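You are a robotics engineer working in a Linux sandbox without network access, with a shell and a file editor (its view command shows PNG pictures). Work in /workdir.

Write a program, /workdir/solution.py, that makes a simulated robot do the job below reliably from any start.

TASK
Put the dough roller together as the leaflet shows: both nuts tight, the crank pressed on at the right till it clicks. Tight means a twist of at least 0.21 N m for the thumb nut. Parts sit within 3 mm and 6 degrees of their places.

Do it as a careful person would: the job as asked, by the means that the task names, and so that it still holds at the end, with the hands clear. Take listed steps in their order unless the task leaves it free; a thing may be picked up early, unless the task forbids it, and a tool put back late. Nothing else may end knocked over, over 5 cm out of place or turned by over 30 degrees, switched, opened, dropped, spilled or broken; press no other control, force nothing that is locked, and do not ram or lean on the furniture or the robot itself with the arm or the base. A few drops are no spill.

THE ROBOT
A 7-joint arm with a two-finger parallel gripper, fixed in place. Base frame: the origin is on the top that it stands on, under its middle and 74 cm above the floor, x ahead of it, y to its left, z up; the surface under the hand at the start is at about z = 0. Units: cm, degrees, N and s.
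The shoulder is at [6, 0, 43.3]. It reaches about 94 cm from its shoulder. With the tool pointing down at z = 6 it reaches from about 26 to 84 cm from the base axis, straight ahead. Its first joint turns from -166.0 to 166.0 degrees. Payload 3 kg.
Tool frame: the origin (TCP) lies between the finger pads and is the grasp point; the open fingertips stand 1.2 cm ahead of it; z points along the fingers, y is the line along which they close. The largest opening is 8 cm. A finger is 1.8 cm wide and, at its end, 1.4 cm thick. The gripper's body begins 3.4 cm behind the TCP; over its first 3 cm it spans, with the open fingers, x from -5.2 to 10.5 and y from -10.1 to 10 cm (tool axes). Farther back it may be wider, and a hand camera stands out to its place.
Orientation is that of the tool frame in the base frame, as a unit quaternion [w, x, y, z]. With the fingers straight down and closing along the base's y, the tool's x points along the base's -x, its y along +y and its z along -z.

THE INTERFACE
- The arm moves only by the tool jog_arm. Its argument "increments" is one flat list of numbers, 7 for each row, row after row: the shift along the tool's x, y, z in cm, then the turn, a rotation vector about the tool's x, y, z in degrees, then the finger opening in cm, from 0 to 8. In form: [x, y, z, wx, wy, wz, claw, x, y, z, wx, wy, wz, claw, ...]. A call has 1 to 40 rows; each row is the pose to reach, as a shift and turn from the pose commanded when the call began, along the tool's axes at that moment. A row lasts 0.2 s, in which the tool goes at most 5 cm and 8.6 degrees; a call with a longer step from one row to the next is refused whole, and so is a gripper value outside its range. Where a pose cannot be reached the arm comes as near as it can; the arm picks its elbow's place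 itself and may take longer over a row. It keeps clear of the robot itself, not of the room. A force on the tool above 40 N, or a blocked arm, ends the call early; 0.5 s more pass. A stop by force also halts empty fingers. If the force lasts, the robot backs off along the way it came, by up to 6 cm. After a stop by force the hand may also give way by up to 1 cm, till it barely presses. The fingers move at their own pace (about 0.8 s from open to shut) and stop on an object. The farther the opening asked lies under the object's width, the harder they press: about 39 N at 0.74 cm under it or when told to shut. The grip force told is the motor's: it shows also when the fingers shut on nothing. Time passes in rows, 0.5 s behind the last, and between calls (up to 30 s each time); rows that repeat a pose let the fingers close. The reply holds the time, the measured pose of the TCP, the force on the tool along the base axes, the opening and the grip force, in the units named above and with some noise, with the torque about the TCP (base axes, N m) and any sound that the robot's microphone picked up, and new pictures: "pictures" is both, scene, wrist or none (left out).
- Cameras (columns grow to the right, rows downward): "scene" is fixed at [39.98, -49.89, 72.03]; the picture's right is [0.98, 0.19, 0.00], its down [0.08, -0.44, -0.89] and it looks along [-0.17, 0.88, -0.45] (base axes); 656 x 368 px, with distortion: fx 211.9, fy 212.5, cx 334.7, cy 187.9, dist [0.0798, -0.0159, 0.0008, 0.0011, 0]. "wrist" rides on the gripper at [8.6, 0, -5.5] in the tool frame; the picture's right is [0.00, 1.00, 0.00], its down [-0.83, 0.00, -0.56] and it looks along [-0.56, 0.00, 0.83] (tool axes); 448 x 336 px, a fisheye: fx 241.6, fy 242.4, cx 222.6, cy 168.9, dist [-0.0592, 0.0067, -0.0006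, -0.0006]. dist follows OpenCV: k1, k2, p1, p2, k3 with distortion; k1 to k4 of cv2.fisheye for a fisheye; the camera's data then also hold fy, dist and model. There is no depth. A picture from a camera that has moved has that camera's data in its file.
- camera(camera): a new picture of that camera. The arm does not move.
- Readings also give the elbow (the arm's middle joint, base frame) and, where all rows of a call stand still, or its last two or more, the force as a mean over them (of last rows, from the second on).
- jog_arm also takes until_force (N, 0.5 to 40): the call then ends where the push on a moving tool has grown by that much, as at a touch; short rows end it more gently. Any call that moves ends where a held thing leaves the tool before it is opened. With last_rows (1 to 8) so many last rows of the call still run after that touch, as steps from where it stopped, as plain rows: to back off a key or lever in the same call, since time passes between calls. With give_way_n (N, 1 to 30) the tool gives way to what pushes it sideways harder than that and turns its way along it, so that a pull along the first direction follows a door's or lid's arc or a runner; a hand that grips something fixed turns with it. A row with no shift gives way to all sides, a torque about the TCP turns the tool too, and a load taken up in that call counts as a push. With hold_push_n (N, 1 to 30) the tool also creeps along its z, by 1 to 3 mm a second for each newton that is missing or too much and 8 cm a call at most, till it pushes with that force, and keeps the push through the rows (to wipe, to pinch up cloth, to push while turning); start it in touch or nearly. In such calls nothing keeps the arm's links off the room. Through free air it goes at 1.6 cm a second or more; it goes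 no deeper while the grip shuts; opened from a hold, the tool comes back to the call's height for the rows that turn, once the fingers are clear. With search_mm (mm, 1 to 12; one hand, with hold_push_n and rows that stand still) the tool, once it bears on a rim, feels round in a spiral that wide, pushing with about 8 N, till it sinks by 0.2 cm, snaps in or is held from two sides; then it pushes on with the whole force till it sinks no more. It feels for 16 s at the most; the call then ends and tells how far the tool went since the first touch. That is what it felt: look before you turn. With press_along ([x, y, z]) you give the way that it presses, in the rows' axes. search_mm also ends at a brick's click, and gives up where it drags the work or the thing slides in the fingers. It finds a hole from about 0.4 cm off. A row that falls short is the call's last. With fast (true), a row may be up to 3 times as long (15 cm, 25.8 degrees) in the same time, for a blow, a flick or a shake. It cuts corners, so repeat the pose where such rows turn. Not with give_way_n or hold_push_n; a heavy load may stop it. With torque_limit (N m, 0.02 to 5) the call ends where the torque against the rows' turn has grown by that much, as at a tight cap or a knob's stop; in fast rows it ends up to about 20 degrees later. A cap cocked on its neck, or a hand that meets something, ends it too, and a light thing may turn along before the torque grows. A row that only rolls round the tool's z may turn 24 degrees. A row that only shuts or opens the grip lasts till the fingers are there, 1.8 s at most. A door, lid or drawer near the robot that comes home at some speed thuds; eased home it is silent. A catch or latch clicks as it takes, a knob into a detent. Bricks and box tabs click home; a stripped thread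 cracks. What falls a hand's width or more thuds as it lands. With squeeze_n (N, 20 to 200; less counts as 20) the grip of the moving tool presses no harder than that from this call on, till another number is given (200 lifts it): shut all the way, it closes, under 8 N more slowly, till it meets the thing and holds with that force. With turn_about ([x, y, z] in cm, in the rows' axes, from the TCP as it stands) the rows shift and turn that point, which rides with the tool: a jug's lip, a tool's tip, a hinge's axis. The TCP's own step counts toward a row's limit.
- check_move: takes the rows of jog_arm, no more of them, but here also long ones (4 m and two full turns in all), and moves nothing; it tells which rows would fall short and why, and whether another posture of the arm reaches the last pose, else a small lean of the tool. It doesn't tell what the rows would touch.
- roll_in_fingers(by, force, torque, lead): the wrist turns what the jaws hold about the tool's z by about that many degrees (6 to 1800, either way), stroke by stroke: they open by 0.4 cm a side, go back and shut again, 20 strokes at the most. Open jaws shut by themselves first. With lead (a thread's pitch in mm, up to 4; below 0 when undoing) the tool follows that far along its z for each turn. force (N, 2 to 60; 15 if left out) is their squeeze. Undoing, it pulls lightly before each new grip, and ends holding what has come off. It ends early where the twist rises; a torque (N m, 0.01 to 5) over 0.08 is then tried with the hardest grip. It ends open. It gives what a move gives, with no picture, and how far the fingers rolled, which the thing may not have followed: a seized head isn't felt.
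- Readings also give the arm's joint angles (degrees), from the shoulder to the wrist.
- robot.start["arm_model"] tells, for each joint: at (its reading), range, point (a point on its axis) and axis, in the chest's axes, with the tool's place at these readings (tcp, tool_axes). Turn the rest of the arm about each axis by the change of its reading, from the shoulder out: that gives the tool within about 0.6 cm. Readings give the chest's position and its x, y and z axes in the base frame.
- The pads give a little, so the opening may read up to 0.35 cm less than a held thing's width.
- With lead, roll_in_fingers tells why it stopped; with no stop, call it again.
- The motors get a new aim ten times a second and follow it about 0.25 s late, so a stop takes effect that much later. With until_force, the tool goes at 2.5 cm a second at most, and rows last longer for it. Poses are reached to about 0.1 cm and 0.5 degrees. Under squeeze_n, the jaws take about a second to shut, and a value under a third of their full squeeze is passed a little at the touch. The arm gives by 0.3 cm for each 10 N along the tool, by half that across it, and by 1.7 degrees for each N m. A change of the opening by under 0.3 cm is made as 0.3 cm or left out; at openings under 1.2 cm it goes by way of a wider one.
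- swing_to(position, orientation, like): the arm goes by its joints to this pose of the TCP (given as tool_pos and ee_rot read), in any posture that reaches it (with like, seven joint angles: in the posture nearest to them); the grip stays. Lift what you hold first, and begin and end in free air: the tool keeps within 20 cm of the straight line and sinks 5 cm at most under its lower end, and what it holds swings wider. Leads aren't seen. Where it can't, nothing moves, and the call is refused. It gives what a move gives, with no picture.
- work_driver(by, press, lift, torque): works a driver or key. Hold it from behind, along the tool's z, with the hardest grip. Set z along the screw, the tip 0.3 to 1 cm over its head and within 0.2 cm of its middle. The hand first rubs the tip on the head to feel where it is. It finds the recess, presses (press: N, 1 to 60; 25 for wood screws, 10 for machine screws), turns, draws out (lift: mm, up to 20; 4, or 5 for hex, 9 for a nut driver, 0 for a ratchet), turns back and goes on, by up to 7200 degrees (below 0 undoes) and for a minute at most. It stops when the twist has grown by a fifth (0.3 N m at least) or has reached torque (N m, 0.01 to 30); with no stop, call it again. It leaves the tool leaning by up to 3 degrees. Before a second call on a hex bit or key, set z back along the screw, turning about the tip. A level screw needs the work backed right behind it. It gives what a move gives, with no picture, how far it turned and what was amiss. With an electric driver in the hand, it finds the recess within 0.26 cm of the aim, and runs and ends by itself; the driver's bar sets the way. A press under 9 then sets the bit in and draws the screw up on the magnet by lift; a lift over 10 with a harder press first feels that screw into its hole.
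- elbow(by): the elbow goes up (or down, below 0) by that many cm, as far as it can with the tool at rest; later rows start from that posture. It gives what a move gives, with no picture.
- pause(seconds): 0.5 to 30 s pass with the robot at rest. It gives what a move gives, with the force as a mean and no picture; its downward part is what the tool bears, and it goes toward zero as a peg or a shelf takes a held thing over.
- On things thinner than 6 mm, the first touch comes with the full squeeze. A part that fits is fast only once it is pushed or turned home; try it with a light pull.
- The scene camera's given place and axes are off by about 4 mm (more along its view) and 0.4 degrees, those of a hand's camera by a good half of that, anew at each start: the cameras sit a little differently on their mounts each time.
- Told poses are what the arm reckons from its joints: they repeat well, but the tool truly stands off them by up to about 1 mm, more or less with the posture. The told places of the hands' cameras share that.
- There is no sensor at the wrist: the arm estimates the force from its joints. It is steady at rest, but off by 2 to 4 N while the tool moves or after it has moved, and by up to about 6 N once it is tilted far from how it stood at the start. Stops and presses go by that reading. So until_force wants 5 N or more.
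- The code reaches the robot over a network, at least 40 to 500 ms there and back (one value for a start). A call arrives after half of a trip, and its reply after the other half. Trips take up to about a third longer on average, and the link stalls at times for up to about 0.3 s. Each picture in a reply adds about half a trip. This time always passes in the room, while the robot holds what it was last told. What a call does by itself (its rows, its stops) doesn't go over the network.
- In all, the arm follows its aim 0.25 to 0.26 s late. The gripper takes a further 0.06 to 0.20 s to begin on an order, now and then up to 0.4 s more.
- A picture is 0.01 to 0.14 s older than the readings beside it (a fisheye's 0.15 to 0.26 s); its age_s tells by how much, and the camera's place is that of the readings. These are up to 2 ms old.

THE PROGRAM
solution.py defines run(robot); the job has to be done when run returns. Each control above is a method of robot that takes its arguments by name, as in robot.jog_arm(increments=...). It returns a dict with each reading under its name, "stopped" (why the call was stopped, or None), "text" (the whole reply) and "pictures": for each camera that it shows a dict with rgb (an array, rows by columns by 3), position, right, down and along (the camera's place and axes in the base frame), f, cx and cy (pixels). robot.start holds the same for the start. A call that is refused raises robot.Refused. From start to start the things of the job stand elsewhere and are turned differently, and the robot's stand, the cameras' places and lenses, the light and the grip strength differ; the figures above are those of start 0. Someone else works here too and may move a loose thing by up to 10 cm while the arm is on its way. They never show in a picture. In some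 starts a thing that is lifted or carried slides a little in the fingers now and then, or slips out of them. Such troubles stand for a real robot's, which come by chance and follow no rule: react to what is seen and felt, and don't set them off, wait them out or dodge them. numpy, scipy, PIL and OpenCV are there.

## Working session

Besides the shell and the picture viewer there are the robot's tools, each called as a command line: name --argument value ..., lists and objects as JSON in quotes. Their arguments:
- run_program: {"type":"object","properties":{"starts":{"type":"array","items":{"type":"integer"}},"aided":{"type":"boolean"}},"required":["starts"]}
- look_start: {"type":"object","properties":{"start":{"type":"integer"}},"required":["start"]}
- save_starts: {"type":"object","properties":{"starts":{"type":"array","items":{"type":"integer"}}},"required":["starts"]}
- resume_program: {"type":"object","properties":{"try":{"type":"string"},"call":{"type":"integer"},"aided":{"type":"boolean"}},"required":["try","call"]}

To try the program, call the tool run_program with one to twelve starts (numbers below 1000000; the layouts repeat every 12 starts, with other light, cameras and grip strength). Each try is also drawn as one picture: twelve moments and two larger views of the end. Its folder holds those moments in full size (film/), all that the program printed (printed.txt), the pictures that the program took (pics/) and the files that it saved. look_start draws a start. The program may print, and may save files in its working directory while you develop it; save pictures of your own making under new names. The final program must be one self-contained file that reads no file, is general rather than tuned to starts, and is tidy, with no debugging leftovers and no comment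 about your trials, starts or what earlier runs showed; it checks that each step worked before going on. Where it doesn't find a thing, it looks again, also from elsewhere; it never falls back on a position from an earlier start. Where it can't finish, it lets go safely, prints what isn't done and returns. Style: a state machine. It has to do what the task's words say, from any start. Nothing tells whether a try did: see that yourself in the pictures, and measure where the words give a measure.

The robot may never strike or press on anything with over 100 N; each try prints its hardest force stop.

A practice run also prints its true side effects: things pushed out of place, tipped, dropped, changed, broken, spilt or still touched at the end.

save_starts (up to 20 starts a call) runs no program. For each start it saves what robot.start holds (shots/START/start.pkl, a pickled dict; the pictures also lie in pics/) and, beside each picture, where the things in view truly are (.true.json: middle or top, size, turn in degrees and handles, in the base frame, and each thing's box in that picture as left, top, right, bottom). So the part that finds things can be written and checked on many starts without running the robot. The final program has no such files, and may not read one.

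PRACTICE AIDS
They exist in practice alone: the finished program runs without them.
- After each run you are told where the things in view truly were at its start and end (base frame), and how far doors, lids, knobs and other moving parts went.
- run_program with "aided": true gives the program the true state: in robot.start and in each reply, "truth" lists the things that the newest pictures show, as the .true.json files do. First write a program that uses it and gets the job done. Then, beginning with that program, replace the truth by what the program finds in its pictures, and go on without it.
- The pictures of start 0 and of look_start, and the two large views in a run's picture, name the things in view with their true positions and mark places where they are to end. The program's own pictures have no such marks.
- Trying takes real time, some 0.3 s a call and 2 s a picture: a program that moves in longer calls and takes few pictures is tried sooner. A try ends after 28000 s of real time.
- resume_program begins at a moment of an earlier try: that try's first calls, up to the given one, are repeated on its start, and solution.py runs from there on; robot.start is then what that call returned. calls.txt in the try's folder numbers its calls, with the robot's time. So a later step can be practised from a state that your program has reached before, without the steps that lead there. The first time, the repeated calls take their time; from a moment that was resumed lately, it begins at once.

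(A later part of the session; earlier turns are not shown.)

```bash
cd /workdir && cat src/30_fit.py src/35_find.py
```

```text
# ---------------------------------------------------------------- fitting shapes to pictures

EDGE_TRUST = 0.3  # the points along one edge share most of their error


def ramp(values, zero, one):
    return np.clip((values - zero) / (one - zero), 0, 1)


def sample(image, pixels):
    """Bilinear samples of an image at an array of pixel places."""
    flat = np.clip(pixels.reshape(-1, 2), -1e4, 1e4).astype(np.float32)
    padded = np.zeros((-(-max(len(flat), 1) // 512) * 512, 2), np.float32)
    padded[:len(flat)] = flat
    values = cv2.remap(image, padded.reshape(-1, 512, 2), None, cv2.INTER_LINEAR,
                       borderMode=cv2.BORDER_REPLICATE)
    return values.reshape(len(padded), -1)[:len(flat)].reshape(pixels.shape[:-1] + image.shape[2:])


class View:
    """One picture of the wrist camera, with the hand that is in it."""

    def __init__(self, picture, opening, mount):
        self.rgb = np.ascontiguousarray(picture["rgb"])
        self.smooth = cv2.GaussianBlur(self.rgb.astype(np.float32), (0, 0), 0.6)
        self.focus, self.axis = np.array([picture["f"], picture["fy"]]), np.array([picture["cx"], picture["cy"]])
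        self.distortion = np.r_[1, picture["dist"]]
        self.told = frame(picture["right"], picture["down"], picture["along"], picture["position"])
        self.tool = self.told @ inverse(CAMERA)
        self.hand = [(hand_shape(opening), self.tool)]
        self.remount(mount)

    def remount(self, mount):
        """Corrects the told place of the camera by the error of its mount."""
        self.pose = self.told @ mount
        self.eye = self.pose[:3, 3]

    def bent(self, angle):
        return angle * np.polyval(self.distortion[::-1], angle * angle)

    def project(self, points):
        local = (points - self.eye) @ self.pose[:3, :3]
        aside = np.hypot(local[..., :1], local[..., 1:2]) + 1e-9
        angle = np.minimum(np.arctan2(aside, local[..., 2:]), 1.5)
        return self.axis + self.focus * local[..., :2] * self.bent(angle) / aside

    def rays(self, pixels):
        aside, angles = (pixels - self.axis) / self.focus, steps(0, 1.5, 0.01)
        angle = np.interp(np.linalg.norm(aside, axis=1), self.bent(angles), angles)[:, None]
        return np.c_[unit(aside) * np.sin(angle), np.cos(angle)] @ self.pose[:3, :3].T

    def shows(self, pixels, border=3):
        height, width = self.rgb.shape[:2]
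        u, v = pixels[..., 0], pixels[..., 1]
        return ((u > border) & (u < width - 1 - border) & (v > border) & (v < height - 1 - border)
                & (np.hypot(u - self.axis[0], v - self.axis[1]) < 0.9 * self.focus[0]))

    def sees(self, points, bodies=()):
        """Which points lie in the picture, hidden neither by the hand nor by the bodies."""
        seen = self.shows(self.project(points))
        index = np.flatnonzero(seen)
        rays = points[index] - self.eye
        depth, rays = np.linalg.norm(rays, axis=1), unit(rays)
        first = np.minimum(cast(bodies, self.eye, rays, -0.02)[0], cast(self.hand, self.eye, rays, 0.25)[0])
        seen[index] = first > depth - 0.05
        return seen


class Edges:
    """The edges of a posed shape that a view shows, and the contrast found across each.

    Offsets across an edge are in pixels, but close to the lens in units of FINEST cm."""

    PITCH, FINEST = 0.5, 0.04

    def __init__(self, view, shape, T, others, reach):
        bodies = [(shape, T)] + list(others)
        points, tangents = shape.outline(apply(inverse(T), view.eye))
        points, tangents = apply(T, points), tangents @ T[:3, :3].T
        slant = np.linalg.norm(np.cross(tangents, unit(points - view.eye)), axis=1)
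        keep = view.sees(points, bodies) & (slant > 0.25)
        self.view, self.points, tangents = view, points[keep], tangents[keep]
        self.pixels = view.project(self.points)
        slopes = np.stack([view.project(self.points + 0.01 * a) - self.pixels for a in (X, Y, Z)], -1) / 0.01
        along = np.einsum("nij,nj->ni", slopes, tangents)
        self.length = np.minimum(np.linalg.norm(along, axis=1) * shape.pitch / 3, 1.5)
        along = unit(along)
        scale = np.maximum(self.FINEST * view.focus[0] / np.linalg.norm(self.points - view.eye, axis=1), 1)
        self.normals = np.stack([-along[:, 1], along[:, 0]], 1) * scale[:, None]
        self.slopes = np.einsum("ni,nij->nj", self.normals, slopes) / scale[:, None] ** 2
        aside = self.slopes / (self.slopes ** 2).sum(1, keepdims=True)
        before, after = (cast(bodies, view.eye, unit(self.points + s * aside - view.eye))[1] for s in (-1, 1))
        self.before, self.after, self.contrast = before, after, before != after
        self.weight = self.length * np.where(self.contrast, 1.0, 0.4)
        self.offsets = np.arange(-reach, reach + 1e-6, self.PITCH)
        self.strength = self._profiles(along, before, after)
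        behind, ahead = (sample(view.smooth, self.pixels + s * self.normals).sum(1) for s in (-1.5, 1.5))
        self.bloom = 0.45 * (behind - ahead) / (behind + ahead + 1) / scale  # light bleeds into the darker side

    def _profiles(self, along, before, after):
        across = np.r_[self.offsets[0] - self.PITCH, self.offsets, self.offsets[-1] + self.PITCH]
        places = self.pixels[:, None] + across[:, None] * self.normals[:, None]
        colours = sum(sample(self.view.smooth, places + s * along[:, None]) for s in (-1.3, 0, 1.3)) / 3
        level = colours.mean(1, keepdims=True) + 30
        change = ((colours[:, 2:] - colours[:, :-2]) / level) @ OPPONENT.T
        expected = TONE[after] - TONE[before]
        expected[SHINY[before] | SHINY[after], 0] *= 0.0
        expected[(before == DARK) != (after == DARK), 0] = np.where(after == DARK, -1, 1)[
            (before == DARK) != (after == DARK)]
        sure = np.linalg.norm(expected, axis=1, keepdims=True) > 0.15
        agreement = np.einsum("nmc,nc->nm", unit(change), unit(expected))
        gate = np.where(sure, np.clip(0.6 + 1.5 * agreement, 0.1, 1.0), 1.0)
        return np.linalg.norm(change, axis=2) * gate * self.view.shows(places[:, 1:-1], 1)

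    def peaks(self, count=3):
        """Offsets in pixels and firmness (0 to 1) of the strongest edges across each point."""
        a, b, c = self.strength[:, :-2], self.strength[:, 1:-1], self.strength[:, 2:]
        height = np.where((b > a) & (b >= c), b, 0)
        offset = self.offsets[1:-1] + self.PITCH * np.clip(0.5 * (a - c) / (a - 2 * b + c - 1e-9), -1, 1)
        best = np.argsort(-height, 1)[:, :count]
        height = np.take_along_axis(height, best, 1)
        return np.take_along_axis(offset, best, 1) - self.bloom[:, None], firmness(height)

    def motion(self, T):
        """Pixels that each point moves across its edge for a small step of the frame T."""
        slopes = self.slopes @ T[:3, :3]
        return np.c_[slopes, np.radians(np.cross(apply(inverse(T), self.points), slopes))]


def firmness(strength):
    return strength ** 2 / (strength ** 2 + 0.06 ** 2)


def pull(offsets, firm, moved, width):
    """For each edge point: the offset that its nearby peaks agree on, and their weight."""
    share = firm * np.exp(-0.5 * ((offsets - moved[:, None]) / width) ** 2)
    total = share.sum(1) + 1e-9
    return (share * offsets).sum(1) / total, total / (total + 0.3) * firm.max(1, initial=0)


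def edges_of(group, views, others, move, reach):
    """The edges of a group of (shape, pose) bodies, moved together, in each view."""
    group = [(shape, move @ T) for shape, T in group]
    return [Edges(view, shape, T, group[:i] + group[i + 1:] + others, reach)
            for view in views for i, (shape, T) in enumerate(group)]


def search(group, views, others, pivot, spans):
    """The best move of a group on a grid of steps in the frame pivot. spans: step's index -> (range, pitch)."""
    index = list(spans)
    trials = grid(*[steps(-span, span, pitch) for span, pitch in spans.values()])
    score = np.zeros(len(trials))
    radius = max(shape.radius for shape, _ in group)
    travel = np.linalg.norm([s if i < 3 else np.radians(s) * radius for i, (s, _) in spans.items()])
    for view in views:
        reach = min(np.ceil(travel * view.focus[0] / np.linalg.norm(pivot[:3, 3] - view.eye)) + 3, 45)
        for edges in edges_of(group, [view], others, np.eye(4), reach):
            if len(edges.points):
                firm = cv2.GaussianBlur(np.sqrt(edges.strength * firmness(edges.strength)), (9, 1), 1.6)
                firm = np.minimum(firm, 0.5) * edges.weight[:, None]
                moved = edges.motion(pivot)[:, index] @ trials.T
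                column = np.clip(np.rint((moved + reach) / Edges.PITCH), 0, firm.shape[1] - 1)
                score += np.take_along_axis(firm, column.astype(int), 1).sum(0)
    step = np.zeros(6)
    step[index] = trials[score.argmax()]
    return step


class Fit:
    """A group's step in the frame of its pivot and the same as a move in the room.

    seen is how much of its outline the views should show, and support the share of that which they do."""

    def __init__(self, step, pivot, support, seen):
        self.step, self.support, self.seen = step, support, seen
        self.move = pivot @ from_step(step) @ inverse(pivot)


def refine(group, views, others, pivot, freedom, first=np.zeros(6), widths=(2.0, 1.2, 0.8)):
    """Draws a group onto the edges in the views, from a first step on; freedom is the steps' prior spread."""
    stiffness = np.diag(1 / np.maximum(freedom, 1e-4) ** 2)
    total = np.array(first, float)
    for width in widths:
        here = pivot @ from_step(total)
        edges = edges_of(group, views, others, here @ inverse(pivot), 2 * width + 2)
        motion = np.vstack([e.motion(here) for e in edges])
        weight = np.concatenate([e.weight for e in edges]) * EDGE_TRUST
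        offsets, firm = (np.vstack(a) for a in zip(*[e.peaks() for e in edges]))
        step = np.zeros(6)
        for _ in range(8):
            target, trust = pull(offsets, firm, motion @ step, width)
            weighted = motion.T * (weight * trust)
            step = np.linalg.solve(weighted @ motion + stiffness, weighted @ target - stiffness @ (total - first))
        total += step
    counted = np.concatenate([e.length * e.contrast for e in edges])
    found = (firm * (np.abs(offsets - (motion @ step)[:, None]) < 1.0)).max(1, initial=0)
    return Fit(total, pivot, counted @ found / (counted.sum() + 1e-6), counted.sum())


def settle(group, views, others, pivot, freedom, spans):
    """Fits a group from where it is thought to be, unless a search finds a place that fits clearly better."""
    near = refine(group, views, others, pivot, freedom)
    first = search(group, views, others, pivot, spans)
    if all(abs(first[i] - near.step[i]) < pitch for i, (_, pitch) in spans.items()):
        return near
    far = refine(group, views, others, pivot, freedom, first)
    return far if (far.support - near.support) * min(near.seen, far.seen) > 3 else near


def in_fingers(shape, pose, view, others):
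    """The fit and pose of a pinched part, which may have slid between the pads or swivelled about them."""
    pitch = min(np.degrees(0.12 / shape.radius), 2.0)
    freedom, spans = [0.2, 0.12, 0.15, 0.8, 2.5, 0.6], {0: (1.3, 0.13), 2: (1.3, 0.13), 4: (4, pitch)}
    best = -np.inf, None, None
    for angle in sorted(range(-42, 43, 7), key=abs):
        start = view.tool @ turn(Y, angle) @ inverse(view.tool) @ pose
        fit = settle([(shape, start)], [view], others, view.tool, freedom, spans)
        merit = fit.support * fit.seen / (fit.seen + 10) - abs(angle) / 300
        best = max(best, (merit, fit, fit.move @ start), key=lambda entry: entry[0])
        if best[0] > 0.75:
            break
    return best[1:]


def calibrate(views, bodies, mount):
    """Finds the error of the wrist camera's mount from views of resting bodies.

    Returns it with the bodies' poses. The arm's own error is allowed for in each view."""
    spreads = [[0.25] * 3 + [0.3] * 3] + [[1, 1, 0.005, 0.01, 0.01, 3]] * len(bodies)
    spreads += [[0.035] * 3 + [0.03] * 3] * len(views)
    stiffness = np.diag(1 / np.concatenate(spreads) ** 2)
    total = np.zeros((len(spreads), 6))
    total[0] = as_step(mount)
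    for width in (3.0, 2.0, 1.2, 0.8, 0.8):
        posed = [(shape, T @ from_step(step)) for (shape, T), step in zip(bodies, total[1:])]
        rows = []
        for k, view in enumerate(views, 1 + len(bodies)):
            view.remount(from_step(total[0] + total[k]))
            for i, (shape, T) in enumerate(posed):
                edges = Edges(view, shape, T, posed[:i] + posed[i + 1:], 2 * width + 2)
                motion = np.zeros((len(edges.points),) + total.shape)
                motion[:, 0] = motion[:, k] = -edges.motion(view.pose)
                motion[:, 1 + i] = edges.motion(T)
                rows.append((motion.reshape(len(motion), total.size), edges.weight * EDGE_TRUST, *edges.peaks()))
        motion, weight, offsets, firm = (np.concatenate(a) for a in zip(*rows))
        step = np.zeros(total.size)
        for _ in range(8):
            target, trust = pull(offsets, firm, motion @ step, width)
            weighted = motion.T * (weight * trust)
            step = np.linalg.solve(weighted @ motion + stiffness, weighted @ target - stiffness @ total.ravel())
        total += step.reshape(total.shape)
    mount = from_step(total[0])
    for view in views:
        view.remount(mount)
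    return mount, [T @ from_step(step) for (_, T), step in zip(bodies, total[1:])]


# ---------------------------------------------------------------- finding things by their colours

ALIKE = np.eye(len(PALETTE), dtype=bool) | (SHINY[:, None] & SHINY)


def tones(view):
    """Lightness, blueness and redness of each pixel."""
    return np.log(view.smooth + 12) @ OPPONENT.T


def table_hue(views):
    """Blueness and redness of the table, which is the large yellow part of these views."""
    hues = np.vstack([tones(view)[40:-80:3, 60:-60:3, 1:].reshape(-1, 2) for view in views])
    hue = np.percentile(hues[:, 0], 15), 0
    for _ in range(4):
        hue = np.median(hues[np.abs(hues[:, 0] - hue[0]) < 0.1], 0)
    return hue


def tint(view, hue):
    """Gives a view its tints: how well each pixel fits each colour of the palette, from 0 to 1."""
    light, blue, red = np.moveaxis(tones(view) - np.float32([0, *hue]), -1, 0)
    wood = ramp(blue, 0.25, 0.12) * ramp(red, 0.2, 0.08) + 1e-3
    light = light - cv2.GaussianBlur(light * wood, (0, 0), 16) / cv2.GaussianBlur(wood, (0, 0), 16)
    is_blue, is_red = ramp(blue, 0.48, 0.66), ramp(red, 0.35, 0.55)
    dark = ramp(light, -0.4, -0.75) * ramp(red, 0.15, 0.05) * (1 - is_blue)
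    grey = ramp(blue, 0.1, 0.26) * (1 - is_blue)
    view.tints = np.float32(np.dstack([wood * (1 - dark), is_blue, is_red, dark, grey * ramp(light, -0.55, -0.05),
                                       grey * (1 - 0.6 * dark), ramp(red, 0.04, 0.18) * (1 - is_red)]))
    return view


class Chart:
    """What some views show of a square of the table, level by level, besides the known bodies."""

    def __init__(self, views, known, centre, radius, pitch):
        self.pitch, self.views, self.levels = pitch, views, {}
        marks = np.arange(-radius, radius, pitch)
        self.cells = (grid(marks, marks) + centre[:2]).reshape(len(marks), len(marks), 2)
        self.behind = []
        for view in views:
            height, width = view.rgb.shape[:2]
            rays = view.rays(grid(np.arange(1, height, 3), np.arange(1, width, 3))[:, ::-1])
            depth, colour = cast(known, view.eye, rays, 0.15)
            depth[np.isfinite(cast(view.hand, view.eye, rays, 0.25)[0])] = 0
            self.behind.append([a.reshape(-1, len(range(1, width, 3))) for a in (depth, colour)])

    def level(self, z, colour):
        """The share of the views that show this colour at each cell, this high over the table."""
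        if (z, colour) not in self.levels:
            points = np.dstack([self.cells, np.full(self.cells.shape[:2], z)])
            total, count = 0.03, 0.1
            for view, (depth, known) in zip(self.views, self.behind):
                pixels = view.project(points)
                at = tuple(np.clip(pixels[..., 1 - i] // 3, 0, depth.shape[i] - 1).astype(int) for i in (0, 1))
                seen = view.shows(pixels) & (np.linalg.norm(points - view.eye, axis=-1) < depth[at] + 0.3)
                seen &= ~(ALIKE[colour, known[at]] & np.isfinite(depth[at]))
                total, count = total + seen * sample(view.tints[..., colour].copy(), pixels), count + seen
            self.levels[z, colour] = np.float32(total / count)
        return self.levels[z, colour]

    def stencils(self, shape, rest):
        """For each level and colour: weights over the top of a resting shape, and negative ones round it."""
        size = int((np.linalg.norm(apply(rest, shape.centre)[:2]) + shape.radius) / self.pitch) + 5
        marks = np.arange(-size, size + 1) * self.pitch
        rays = unit(np.c_[grid(marks, marks), np.full(len(marks) ** 2, -1000.0)])
        depth, colour = (a.reshape(len(marks), -1) for a in cast([(shape, rest)], 1000 * Z, rays))
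        top = 1000 + depth * rays[:, 2].reshape(depth.shape)
        away, nearest = ndimage.distance_transform_edt(np.isinf(depth), return_indices=True)
        inside, ring = away == 0, (away > 1.5) & (away < 3.5)
        weight = inside / inside.sum() - ring / ring.sum()
        top, colour = np.rint(top[tuple(nearest)] / (2 * self.pitch)) * 2 * self.pitch, colour[tuple(nearest)]
        for z, c in set(zip(top.ravel(), colour.ravel())):
            stencil = np.float32(weight * (top == z) * (colour == c))
            if np.abs(stencil).sum() > 0.03:
                yield self.level(z, c), stencil

    def candidates(self, shape, rest, count):
        """The scores and poses at which a resting shape fits the colours best."""
        stencils = list(self.stencils(shape, rest))
        size = len(stencils[0][1])
        best, yaws = np.full(self.cells.shape[:2], -np.inf), np.zeros(self.cells.shape[:2])
        for yaw in steps(0, 360, np.degrees(1.6 * self.pitch / shape.radius))[:-1]:
            turned = cv2.getRotationMatrix2D((size // 2, size // 2), yaw, 1.0)
            score = sum(cv2.filter2D(level, -1, cv2.warpAffine(stencil, turned, (size, size)),
                                     borderType=cv2.BORDER_REPLICATE) for level, stencil in stencils)
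            yaws[score > best] = yaw
            best = np.maximum(best, score)
        for _ in range(count):
            at = np.unravel_index(best.argmax(), best.shape)
            yield best[at], shift(*self.cells[at]) @ turn(Z, yaws[at]) @ rest
            best[np.linalg.norm(self.cells - self.cells[at], axis=-1) < max(2.0, shape.radius / 3)] = -np.inf


def outline_match(shape, T, views, others):
    """How well the colours on both sides of a posed shape's outline are those that it should part (0 to 1)."""
    matches = []
    for edges in edges_of([(shape, T)], views, others, np.eye(4), 1):
        before, after = (sample(edges.view.tints, edges.pixels + side * edges.normals) for side in (-2, 2))
        rows = np.flatnonzero(~ALIKE[edges.before, edges.after])
        matches.append(((after - before)[rows, edges.after[rows]] + (before - after)[rows, edges.before[rows]]) / 2)
    matches = np.concatenate(matches)
    return matches.sum() / (len(matches) + 10)


def right_way_round(kind, T, views, others):
    """Of a pose and its half turn, the one at which the views show what tells the kind's ends apart."""
    poses = [T, T @ HALF_TURN]
    support = [refine([(kind.telltale, P)], views, others + [(kind.shape, P)], P, [0.05] * 6).support for P in poses]
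    note("telltale", kind.name, np.array(support))
    return poses[int(np.argmax(support))]


def find(kind, rests, count, views, known, centre, radius):
    """Up to count things of a kind that lie round a centre, besides the known things. The surest comes first."""
    shape, bodies = kind.shape, [t.body for t in known]
    pitch = 0.4 if shape.radius < 12 else 0.055 * shape.radius
    angle = np.degrees(1.6 * pitch / shape.radius)
    chart, ranked = Chart(views, bodies, centre, radius, pitch), []
    for score, T in (c for rest in rests for c in chart.candidates(shape, rest, count + 2) if c[0] > kind.doubt):
        scene = [(shape, T)], views, bodies, shift(*apply(T, shape.centre))
        first = search(*scene, {0: (1.5 * pitch, pitch / 4), 1: (1.5 * pitch, pitch / 4), 5: (angle, angle / 4)})
        fit = refine(*scene, [pitch, pitch, 0.03, 0.05, 0.05, angle / 2], first)
        match = outline_match(shape, fit.move @ T, views, bodies)
        if match > 0.2:
            ranked.append((score + match + fit.support, fit.move @ T))
    found = []
    for rank, T in sorted(ranked, key=lambda entry: -entry[0]):
        if len(found) < count and Room(known + found).gap(shape, [T], 0.1) > -0.3:
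            found.append(Thing(kind, right_way_round(kind, T, views, bodies) if kind.telltale else T))
            note("found", kind.name, "%.2f" % rank, found[-1].middle, "yaw %.0f" % heading(T[:, 0]), T[2, :3])
    return found
```

```bash
cd /workdir && cat src/40_arm.py src/50_plan.py
```

```text
# ---------------------------------------------------------------- the arm

def tool_pose(reading):
    w, x, y, z = reading["ee_rot"]
    T = shift(*reading["tool_pos"])
    T[:3, :3] = Rotation.from_quat([x, y, z, w]).as_matrix()
    return T


class Kinematics:
    """The arm's joints as robot.start tells them, kept to postures with the elbow up."""

    MARGIN = 1.5

    def __init__(self, start):
        model = start["arm_model"]
        chest = frame(*start["chest axes"], start["chest position"])
        self.zero = np.array(model["at"])
        self.points, self.axes = apply(chest, model["point"]), unit(model["axis"]) @ chest[:3, :3].T
        self.tool = chest @ frame(*model["tool_axes"], model["tcp"])
        self.low, self.high = np.array(model["range"]).T + [[self.MARGIN], [-self.MARGIN]]
        self.skew = np.cross(np.eye(3), self.axes[:, None])
        self.shoulder = self.points[1]

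    def forward(self, joints):
        """The tool's pose, and a point and the axis of each joint."""
        angle = np.radians(joints - self.zero)[:, None, None]
        turns = np.eye(3) + np.sin(angle) * self.skew + (1 - np.cos(angle)) * (self.skew @ self.skew)
        R, t = np.eye(3), np.zeros(3)
        points, axes = np.empty((7, 3)), np.empty((7, 3))
        for i in range(7):
            points[i], axes[i] = R @ self.points[i] + t, R @ self.axes[i]
            R = R @ turns[i]
            t = points[i] - R @ self.points[i]
        T = shift(*t)
        T[:3, :3] = R
        return T @ self.tool, points, axes

    def track(self, goal, joints, settle=0.0, rounds=40):
        """The joints near these that reach the goal, or None. settle draws the elbow upright."""
        joints = np.array(joints, float)
        for count in range(rounds):
            T, points, axes = self.forward(joints)
            spin = Rotation.from_matrix(goal[:3, :3] @ T[:3, :3].T).as_rotvec()
            error = np.r_[goal[:3, 3] - T[:3, 3], 30 * spin]
            size = np.linalg.norm(error)
            if size < 0.05 and (count > 8 or not settle):
                return joints
            J = np.vstack([np.cross(axes, T[:3, 3] - points).T, 30 * axes.T])
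            solve = J.T @ np.linalg.inv(J @ J.T + (0.05 + 0.3 * min(size, 10)) * np.eye(6))
            drift = -settle * np.radians(joints) * [0, 0, 1, 0, 0.15, 0, 0] * (count < 9)
            change = solve @ error * min(1, 15 / (size + 1e-9)) + drift - solve @ (J @ drift)
            joints = np.clip(joints + np.degrees(change), self.low, self.high)
        return None

    def solve(self, goal):
        """All upright postures for the goal: they differ by a whole turn of the last joint, at most."""
        to_goal = goal[:3, 3] - 10 * goal[:3, 2] - self.shoulder
        far = np.clip((np.hypot(*to_goal[:2]) - 25) / 55, 0, 1)
        seed = np.array([heading(to_goal), 10 + 55 * far, 0, 150 - 95 * far, 0, 30 + 30 * far, 0])
        home = self.forward(seed)[0]
        roll = heading(home[:3, :2].T @ goal[:3, 0])
        for last in sorted((roll, roll - 360), key=lambda a: abs(a + 45)):
            if self.low[6] - 30 < last < self.high[6] + 30:
                joints = self.track(goal, np.clip(seed + last * np.eye(7)[6], self.low, self.high), 0.7)
                if joints is not None and abs(joints[2]) < 50 and abs(joints[4]) < 100:
                    return joints
        return None


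class Trouble(Exception):
    """Something that the running state cannot mend by itself."""


class Arm:
    """Moves the tool along poses in the base frame and keeps the newest reading."""

    def __init__(self, robot):
        self.robot, self.reading = robot, robot.start
        self.kinematics = Kinematics(robot.start)
        self.mount, self.sounds, self.offsets = np.eye(4), [], []
        self.agree()
        self.aim, self.claw = self.pose, OPEN

    def agree(self):
        """The told places of the tool and of its camera disagree by a steady shift; poses follow the camera's."""
        self.offsets.append(self.reading["pictures"]["wrist"]["position"] - (tool_pose(self.reading) @ CAMERA)[:3, 3])
        self.offset = np.mean(self.offsets, 0)

    @property
    def pose(self):
        return shift(*self.offset) @ tool_pose(self.reading)

    @property
    def joints(self):
        return np.array(self.reading["joint angles"], float)

    @property
    def width(self):
        return self.reading["grip_width"]

    @property
    def force(self):
        return np.array(self.reading["force"], float)

    def call(self, control, aim=None, **arguments):
        """Runs a control; aim is the pose that it commands, where that is known. Returns why it stopped."""
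        try:
            self.reading = getattr(self.robot, control)(**arguments)
        except self.robot.Refused as refusal:
            raise Trouble(f"{control} was refused: {refusal}")
        if self.reading.get("heard"):
            self.sounds.append(str(self.reading["heard"]))
            note("heard", self.sounds[-1])
        astray = aim is None or self.reading["stopped"] or np.any(np.greater(apart(aim, self.pose), (0.7, 3.0)))
        self.aim = self.pose if astray else aim
        return self.reading["stopped"]

    def follow(self, poses, claw=None, **options):
        """Runs one row for each pose."""
        self.claw = self.claw if claw is None else float(np.clip(claw, 0, OPEN))
        for first in range(0, len(poses), 40):
            part = poses[first:first + 40]
            rows = np.round([np.r_[as_step(inverse(self.aim) @ T), self.claw] for T in part], 4)
            if self.call("jog_arm", part[-1], increments=rows.ravel().tolist(), **options):
                break
        return self.reading["stopped"]

    def go(self, goal, claw=None, pace=2.0, **options):
        """A straight move at no more than pace cm a row."""
        return self.follow(line(self.aim, goal, pace), claw, **options)

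    def through(self, corners, claw=None, pace=2.0, **options):
        """Straight moves from one pose to the next."""
        legs = [(a, b) for a, b in zip([self.aim] + corners, corners) if max(apart(a, b)) > 0.02]
        poses = [T for a, b in legs for T in line(a, b, pace)]
        return self.follow(poses, claw, **options) if poses else None

    def swing(self, joints):
        goal = self.kinematics.forward(joints)[0]
        x, y, z, w = Rotation.from_matrix(goal[:3, :3]).as_quat()
        return self.call("swing_to", goal, position=(goal[:3, 3] - self.offset).tolist(),
                         orientation=[w, x, y, z], like=joints.tolist())

    def feel(self, way, push, width):
        """Pushes along a way, feels round for the hole where it meets a rim, and goes on till it sinks no more."""
        return self.call("jog_arm", increments=([0.0] * 6 + [self.claw]) * 10, hold_push_n=push, search_mm=width,
                         press_along=(way @ self.aim[:3, :3]).tolist())

    def grip(self, claw):
        self.follow([self.aim] * 2, claw)

    def roll(self, degrees, torque):
        """Screws what is between the fingers on or off. They end open, unless it has come off."""
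        stopped = self.call("roll_in_fingers", by=degrees, lead=np.sign(degrees) * THREAD_PITCH_MM, torque=torque)
        self.claw = self.width
        return stopped

    def twist(self, degrees):
        """Turns the tool about its z and tells the torque against that turn."""
        self.go(self.aim @ turn(Z, degrees))
        return -np.sign(degrees) * np.dot(self.reading["torque"], self.aim[:3, 2])

    def look(self):
        self.follow([self.aim], pictures="wrist")
        self.agree()
        return View(self.reading["pictures"]["wrist"], self.width, self.mount)


def line(start, goal, pace):
    step = as_step(inverse(start) @ goal)
    count = int(max(np.linalg.norm(step[:3]) / pace, np.linalg.norm(step[3:]) / min(7.0, 6 * pace))) + 1
    return [start @ from_step(step * k / count) for k in range(1, count + 1)]


# ---------------------------------------------------------------- planning grips and ways

HOVER = 7.0
TILTS = (0, -12, 12, -22, 22, -32, 32, -43, 43)
PAD_CORNERS = grid((-PAD_HALF, PAD_HALF), (0,), (-0.8, PAD_TIP))


def raised(T, height, way=Z):
    return shift(*(height * way)) @ T


def lean(tool):
    """Degrees between the fingers and straight down."""
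    return np.degrees(np.arccos(np.clip(-tool[2, 2], -1, 1)))


class Room:
    """The things as a cloud of points, to measure how close the hand and its load come to them."""

    def __init__(self, things):
        self.cloud = np.hstack([apply(t.pose, t.kind.skin).T for t in things]).astype(np.float32, order="C")

    def gaps(self, shape, poses, enough):
        """The distance of a shape from the things at each of these poses, up to enough."""
        poses = np.asarray(poses)
        R, t = poses[:, :3, :3], poses[:, :3, 3:]
        centres = R @ np.transpose([s.centre for s in shape.solids]) + t
        halves = np.abs(R) @ np.transpose([s.half for s in shape.solids]) + enough
        lows, highs = np.float32((centres - halves).min(0).T), np.float32((centres + halves).max(0).T)
        cloud, gaps = within(self.cloud, lows.min(0), highs.max(0)), np.full(len(poses), float(enough))
        for solid, low, high in zip(shape.solids, lows, highs):
            near = within(cloud, low, high)
            if near.size:
                local = R.transpose(0, 2, 1) @ (near - t)
                index, column = np.nonzero(
                    (np.abs(local - solid.centre[:, None]) < solid.half[:, None] + enough).all(1))
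                np.minimum.at(gaps, index, solid.distance(local[index, :, column]))
        return gaps

    def gap(self, shape, poses, enough):
        return self.gaps(shape, poses, enough).min()

    def arm_gap(self, kinematics, joints):
        """The same for the wrist and the forearm, taken as a row of balls."""
        tool, points, axes = kinematics.forward(joints)
        balls = [apply(tool, (0, 0, -20))] + [points[5] + along * axes[4] + aside * axes[5]
                                              for along in (0, -8, -16, -24) for aside in (0, 8)]
        balls = np.float32(balls)
        near = within(self.cloud, balls.min(0) - 8, balls.max(0) + 8)
        return min(np.linalg.norm(near - balls[..., None], axis=1).min(initial=8), balls[:, 2].min()) - 6.2


def within(cloud, low, high):
    return cloud[:, ((cloud > low[:, None]) & (cloud < high[:, None])).all(0)]


def height_of(shape, T):
    """The height of a posed shape's lowest corner over the table."""
    return min(apply(T, s.centre)[2] - np.abs(T[2, :3]) @ s.half for s in shape.solids)


class Grip:
    """The tool's pose in the frame of a part, and the part's width there."""

    def __init__(self, pose, width, cost):
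        self.pose, self.width, self.cost = pose, width, cost


def grips_for(kind, *poses):
    """The grips from above, deep and shallow, that keep the pads off the table with the part in each of these poses."""
    for point, axis, width, cost in kind.pinches:
        first = unit(np.cross(axis, X if abs(axis[2]) > 0.5 else Z))
        for sign, quarter, tilt in itertools.product((-1, 1), range(4), TILTS):
            along = apply(turn(axis, 90 * quarter + tilt), first)
            pose = frame(np.cross(sign * axis, along), sign * axis, along, point)
            tools = [T @ pose for T in poses]
            if max(map(lean, tools)) > 50 or max(abs(T[2, 1]) for T in tools) > 0.3:
                continue
            for T in poses:
                pose = raised(pose, max(0.25 - apply(T @ pose, PAD_CORNERS)[:, 2].min(), 0), T[2, :3])
            off = apply(inverse(pose), point)
            if abs(off[0]) < PAD_HALF and off[2] < PAD_TIP - 0.05:
                crowding = max(5.0 - kind.shape.distance(apply(pose, CAMERA[:3, 3])), 0)
                total = cost + 0.5 * np.linalg.norm(off) + lean(tools[0]) / 60 + crowding
                yield Grip(pose, width, total)
                if off[2] < 0.6:
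                    yield Grip(pose @ shift(z=off[2] - 0.85), width, total + 1.0)


class Stop:
    """A checked way of the hand to a part's pose.

    The hand waits at the shift out from it, in the posture joints. claw is the opening to come or go with.
    short is how far before the pose the hand has to let go, and aside how far one finger sweeps the part in."""

    def __init__(self, pose, out, joints, claw, cost, short=0.0, aside=0.0):
        self.pose, self.out, self.joints, self.claw, self.cost = pose, out, joints, claw, cost
        self.short, self.aside = short, aside


class Plan:
    def __init__(self, thing, grip, take, leave, final):
        self.thing, self.grip, self.take, self.leave, self.final = thing, grip, take, leave, final
        self.cost = grip.cost + take.cost + leave.cost


class Planner:
    """Chooses how to take one thing and where to leave it."""

    def __init__(self, kinematics, things, thing):
        self.kinematics, self.thing, self.kind = kinematics, thing, thing.kind
        self.room = Room([t for t in things if t is not thing])
        self.known = {}

    def grips(self, *poses):
        """The grips for these poses of the part, the best first. One like a grip that has failed counts less."""
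        grips = list(grips_for(self.kind, *poses))
        for grip, failed in itertools.product(grips, self.thing.failed_grips):
            grip.cost += 0.8 * np.all(np.less(apart(grip.pose, failed), (1.0, 15)))
        return sorted(grips, key=lambda g: g.cost)

    def reach(self, low, high):
        """The joints at the high pose and a cost, if the arm gets from there straight to the low one."""
        joints = self.kinematics.solve(high)
        lower = None if joints is None else self.kinematics.track(low, joints)
        if lower is None or min(self.room.arm_gap(self.kinematics, q) for q in (joints, lower)) < 0.5:
            return None, np.inf
        both = np.array([joints, lower])
        slack = np.minimum(both - self.kinematics.low, self.kinematics.high - both).min(0)
        return joints, np.maximum(1 - slack / (10, 10, 10, 12, 10, 8, 25), 0).sum() * 2

    def on_table(self, pose, grip):
        """The stop for taking or leaving the part where it rests at this pose."""
        itself, spare = Room([Thing(self.kind, pose)]), OPEN - grip.width
        shut = hand_shape(grip.width + 0.3, True)
        if itself.gap(shut, [pose @ grip.pose], 0.1) < 0.1 or height_of(shut, pose @ grip.pose) < 0.1:
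            return None
        manners = [(min(1.8, spare), 0.0, 0.0), (1.0, 0.0, 0.5)]
        if pose is self.thing.pose and self.kind.spin is not X:
            manners += [(spare, side * (spare / 2 - 0.35), 2.0) for side in (-1, 1)]
        for extra, aside, penalty in manners:
            tool, hand = pose @ grip.pose @ shift(y=aside), hand_shape(grip.width + extra, True)
            if self.room.gap(hand, [tool], 0.35) < 0.35:
                continue
            if self.kinematics.solve(tool) is None:
                return None
            back, slant = -tool[:3, 2], np.cross(tool[:3, 1], Z)
            for out, height in ((Z, HOVER), (back, HOVER), (back, HOVER / 2),
                                (unit(Z + slant), HOVER), (unit(Z - slant), HOVER)):
                heights = steps(0, height, 1.2)
                way = [raised(tool, h, out) for h in heights]
                gap = min(self.room.gap(hand, way, 1.2), itself.gap(hand, way, 0.4) * 3)
                if gap >= 0.35 and self.lifts(pose, heights[:, None] * out):
                    joints, cost = self.reach(tool, way[-1])
                    if joints is not None:
                        cost += penalty + 1.2 - gap + (HOVER - height) / 7 + 1 - out[2]
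                        return Stop(pose, out * height, joints, grip.width + extra, cost, aside=aside)
        return None

    def lifts(self, pose, shifts):
        """Whether the part itself gets clear along these shifts without coming close to anything anew."""
        gaps = self.room.gaps(self.kind.shape, [shift(*s) @ pose for s in shifts], 0.7)
        return np.all(gaps > np.maximum.accumulate(gaps) - 0.15) and gaps[-1] > 0.35

    def in_place(self, step, base, grip):
        """The best stop for putting the part in its place with this grip."""
        key = tuple(np.round(grip.pose, 2).ravel())
            poses = [base @ step.place @ twin for twin in self.kind.twins]
            stops = [self.into(step, base, pose, grip) for pose in poses if lean(pose @ grip.pose) < 50]
            self.known[key] = min(filter(None, stops), key=lambda s: s.cost, default=None)

    def into(self, step, base, pose, grip):
        """The stop for putting the part in its place at this very pose."""
        tool, way, claw = pose @ grip.pose, base[:3, :3] @ step.way, np.clip(grip.width + 0.6, 1.3, OPEN)
        hand = hand_shape(claw, True)
        heights = np.r_[0, 0.3, 0.6, 0.75, steps(1.2, step.guided + 1.0, 0.8)]
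        gaps = np.minimum.accumulate(self.room.gaps(hand, [raised(tool, h, way) for h in heights], 1.0)[::-1])[::-1]
        most = 0 if self.kind in (NUT, CRANK) else min(step.guided - 0.2, 5.5)
        costs = np.interp(gaps, (0.08, 0.3, 1.0), (3.0, 0.5, 0.0)) + np.interp(heights, (0, 1, 6), (0, 1.2, 4))
        costs[(gaps < 0.08) | (heights > most)] = np.inf
        short = heights[costs.argmin()]
        if np.isinf(costs.min()) or height_of(hand, tool) < 0.3:
            return None
        joints, cost = self.reach(raised(tool, short, way), raised(tool, heights[-1], way))
        cost += costs.min() + abs(tool[2, 1])
        return None if joints is None else Stop(pose, heights[-1] * way, joints, claw, cost, short)

    def direct(self, step, base, pose, bound=np.inf):
        """The best plan that brings the part from this pose to its place in one grip."""
        best = None
        for grip in self.grips(pose):
            if grip.cost >= bound:
                break
            leave = self.in_place(step, base, grip)
            take = leave and grip.cost + leave.cost < bound and self.on_table(pose, grip)
            if take and grip.cost + leave.cost + take.cost < bound:
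                best = Plan(self.thing, grip, take, leave, True)
                bound = best.cost
        return best

    def across(self, pose):
        """The best plan that lays the part down at this pose."""
        best, bound = None, np.inf
        for grip in self.grips(self.thing.pose, pose):
            key = ("take", *np.round(grip.pose, 2).ravel())
            if grip.cost >= bound:
                break
                self.known[key] = self.on_table(self.thing.pose, grip)
            leave = self.known[key] and self.on_table(pose, grip)
            if leave and grip.cost + leave.cost + self.known[key].cost < bound:
                best = Plan(self.thing, grip, self.known[key], leave, False)
                bound = best.cost
        return best

    def layings(self, rest, spot):
        """The poses in which the part could rest at a spot of the table with room round it."""
        centred = rest @ shift(*(-self.kind.shape.centre * (1 - np.abs(rest[2, :3]))))
        poses = [shift(*spot) @ turn(Z, heading(spot) + yaw) @ centred for yaw in (0, 180, 90, 270, 45, 135, 225, 315)]
        return [T for T in poses if self.room.gap(self.kind.shape, [T], 1.5) >= 1.5]

    def staged(self, step, base, spots):
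        """A plan that lays the part down where it can be taken for its place, or else nearer to upright."""
        up = self.thing.pose[2, :3]
        rests = [T @ twin for T in self.kind.rests[self.kind.spin is X:] for twin in self.kind.twins[:2]
                 if abs((T @ twin)[2, :3] @ T[2, :3]) > 0.99 or T[2, 2] < 0.5]
        rests = [T for T in rests if T[2, :3] @ up > -0.5 and (T[2, 2] > 0.99 or T[2, 2] > up[2] + 0.5)]
        for rest, spot in itertools.product(sorted(rests, key=lambda T: -T[2, 2]), spots):
            plans = []
            for pose in self.layings(rest, spot):
                onward = self.direct(step, base, pose) if rest[2, 2] > 0.99 else None
                plan = (onward or rest[2, 2] < 0.99) and self.across(pose)
                if plan:
                    plan.cost += onward.cost if onward else 2.0
                    plans.append(plan)
                if len(plans) == 3:
                    break
            if plans:
                return min(plans, key=lambda p: p.cost)
        return None

    def anywhere(self, grip, spots):
        """A stop for laying the part down as it is held."""
        rests = [T for T in self.kind.rests[self.kind.spin is X:] if lean(T @ grip.pose) < 60]
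        for drop, rest, spot in itertools.product((0, 0.8), rests, spots):
            stops = [self.on_table(raised(pose, drop), grip) for pose in self.layings(rest, spot)]
            if any(stops):
                return min(filter(None, stops), key=lambda s: s.cost)
        return None


def route(kinematics, room, start, goal, hand, load, lowest):
    """A way between two postures: straight legs up, a swing, and straight legs down. None if there is none.

    load is the shape in the hand with its pose in the tool frame, and lowest the least height of the swing."""
    def bodies(tools):
        return [(hand, tools)] + ([(load[0], [T @ load[1] for T in tools])] if load else [])

    def free(tools, margin, floor):
        return all(room.gap(shape, poses, 0.1 + max(margin, 0)) >= margin
                   and min(height_of(shape, T) for T in poses) > floor for shape, poses in bodies(tools))

    def climb(joints, level, margin):
        low = kinematics.forward(joints)[0]
        rise = max(level - low[2, 3], 0)
        inward = unit(low[:3, 3] * (1, 1, 0)) * np.sign(55 - np.hypot(*low[:2, 3]))
        for aside, early in ((0, 0), (4, 0), (8, 0), (3, 1), (14, 0), (6, 1)):
            legs = [raised(low, aside, inward)] * early + [raised(raised(low, aside, inward), rise)]
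            high = kinematics.track(legs[-1], joints)
            tools = [T for a, b in zip([low] + legs, legs) for T in line(a, b, 1.0)]
            if high is not None and free(tools, margin, -1.0) and free(tools[-1:], 1.5, 1.5):
                return legs, high
        return None

    tight = min(room.gap(shape, poses, 0.3) for shape, poses in bodies([kinematics.forward(start)[0]])) - 0.18
    for level in lowest + np.array([0, 4, 9, 15, 22]):
        up, down = climb(start, level, tight), climb(goal, level, 0.12)
        if up and down:
            ends = [kinematics.forward(q)[0] for q in (up[1], down[1])]
            count = int(max(apart(*ends)[0] / 2, np.abs(down[1] - up[1]).max() / 6)) + 2
            postures = np.linspace(up[1], down[1], count)
            if (all(room.arm_gap(kinematics, q) > 0.5 for q in postures[::2])
                    and all(free([kinematics.forward(q)[0] for q in postures[k:k + 4]], 1.5, 1.5)
                            for k in range(0, count, 4))):
                return up[0], down[1], down[0][-2::-1] + [kinematics.forward(goal)[0]]
    return None
```

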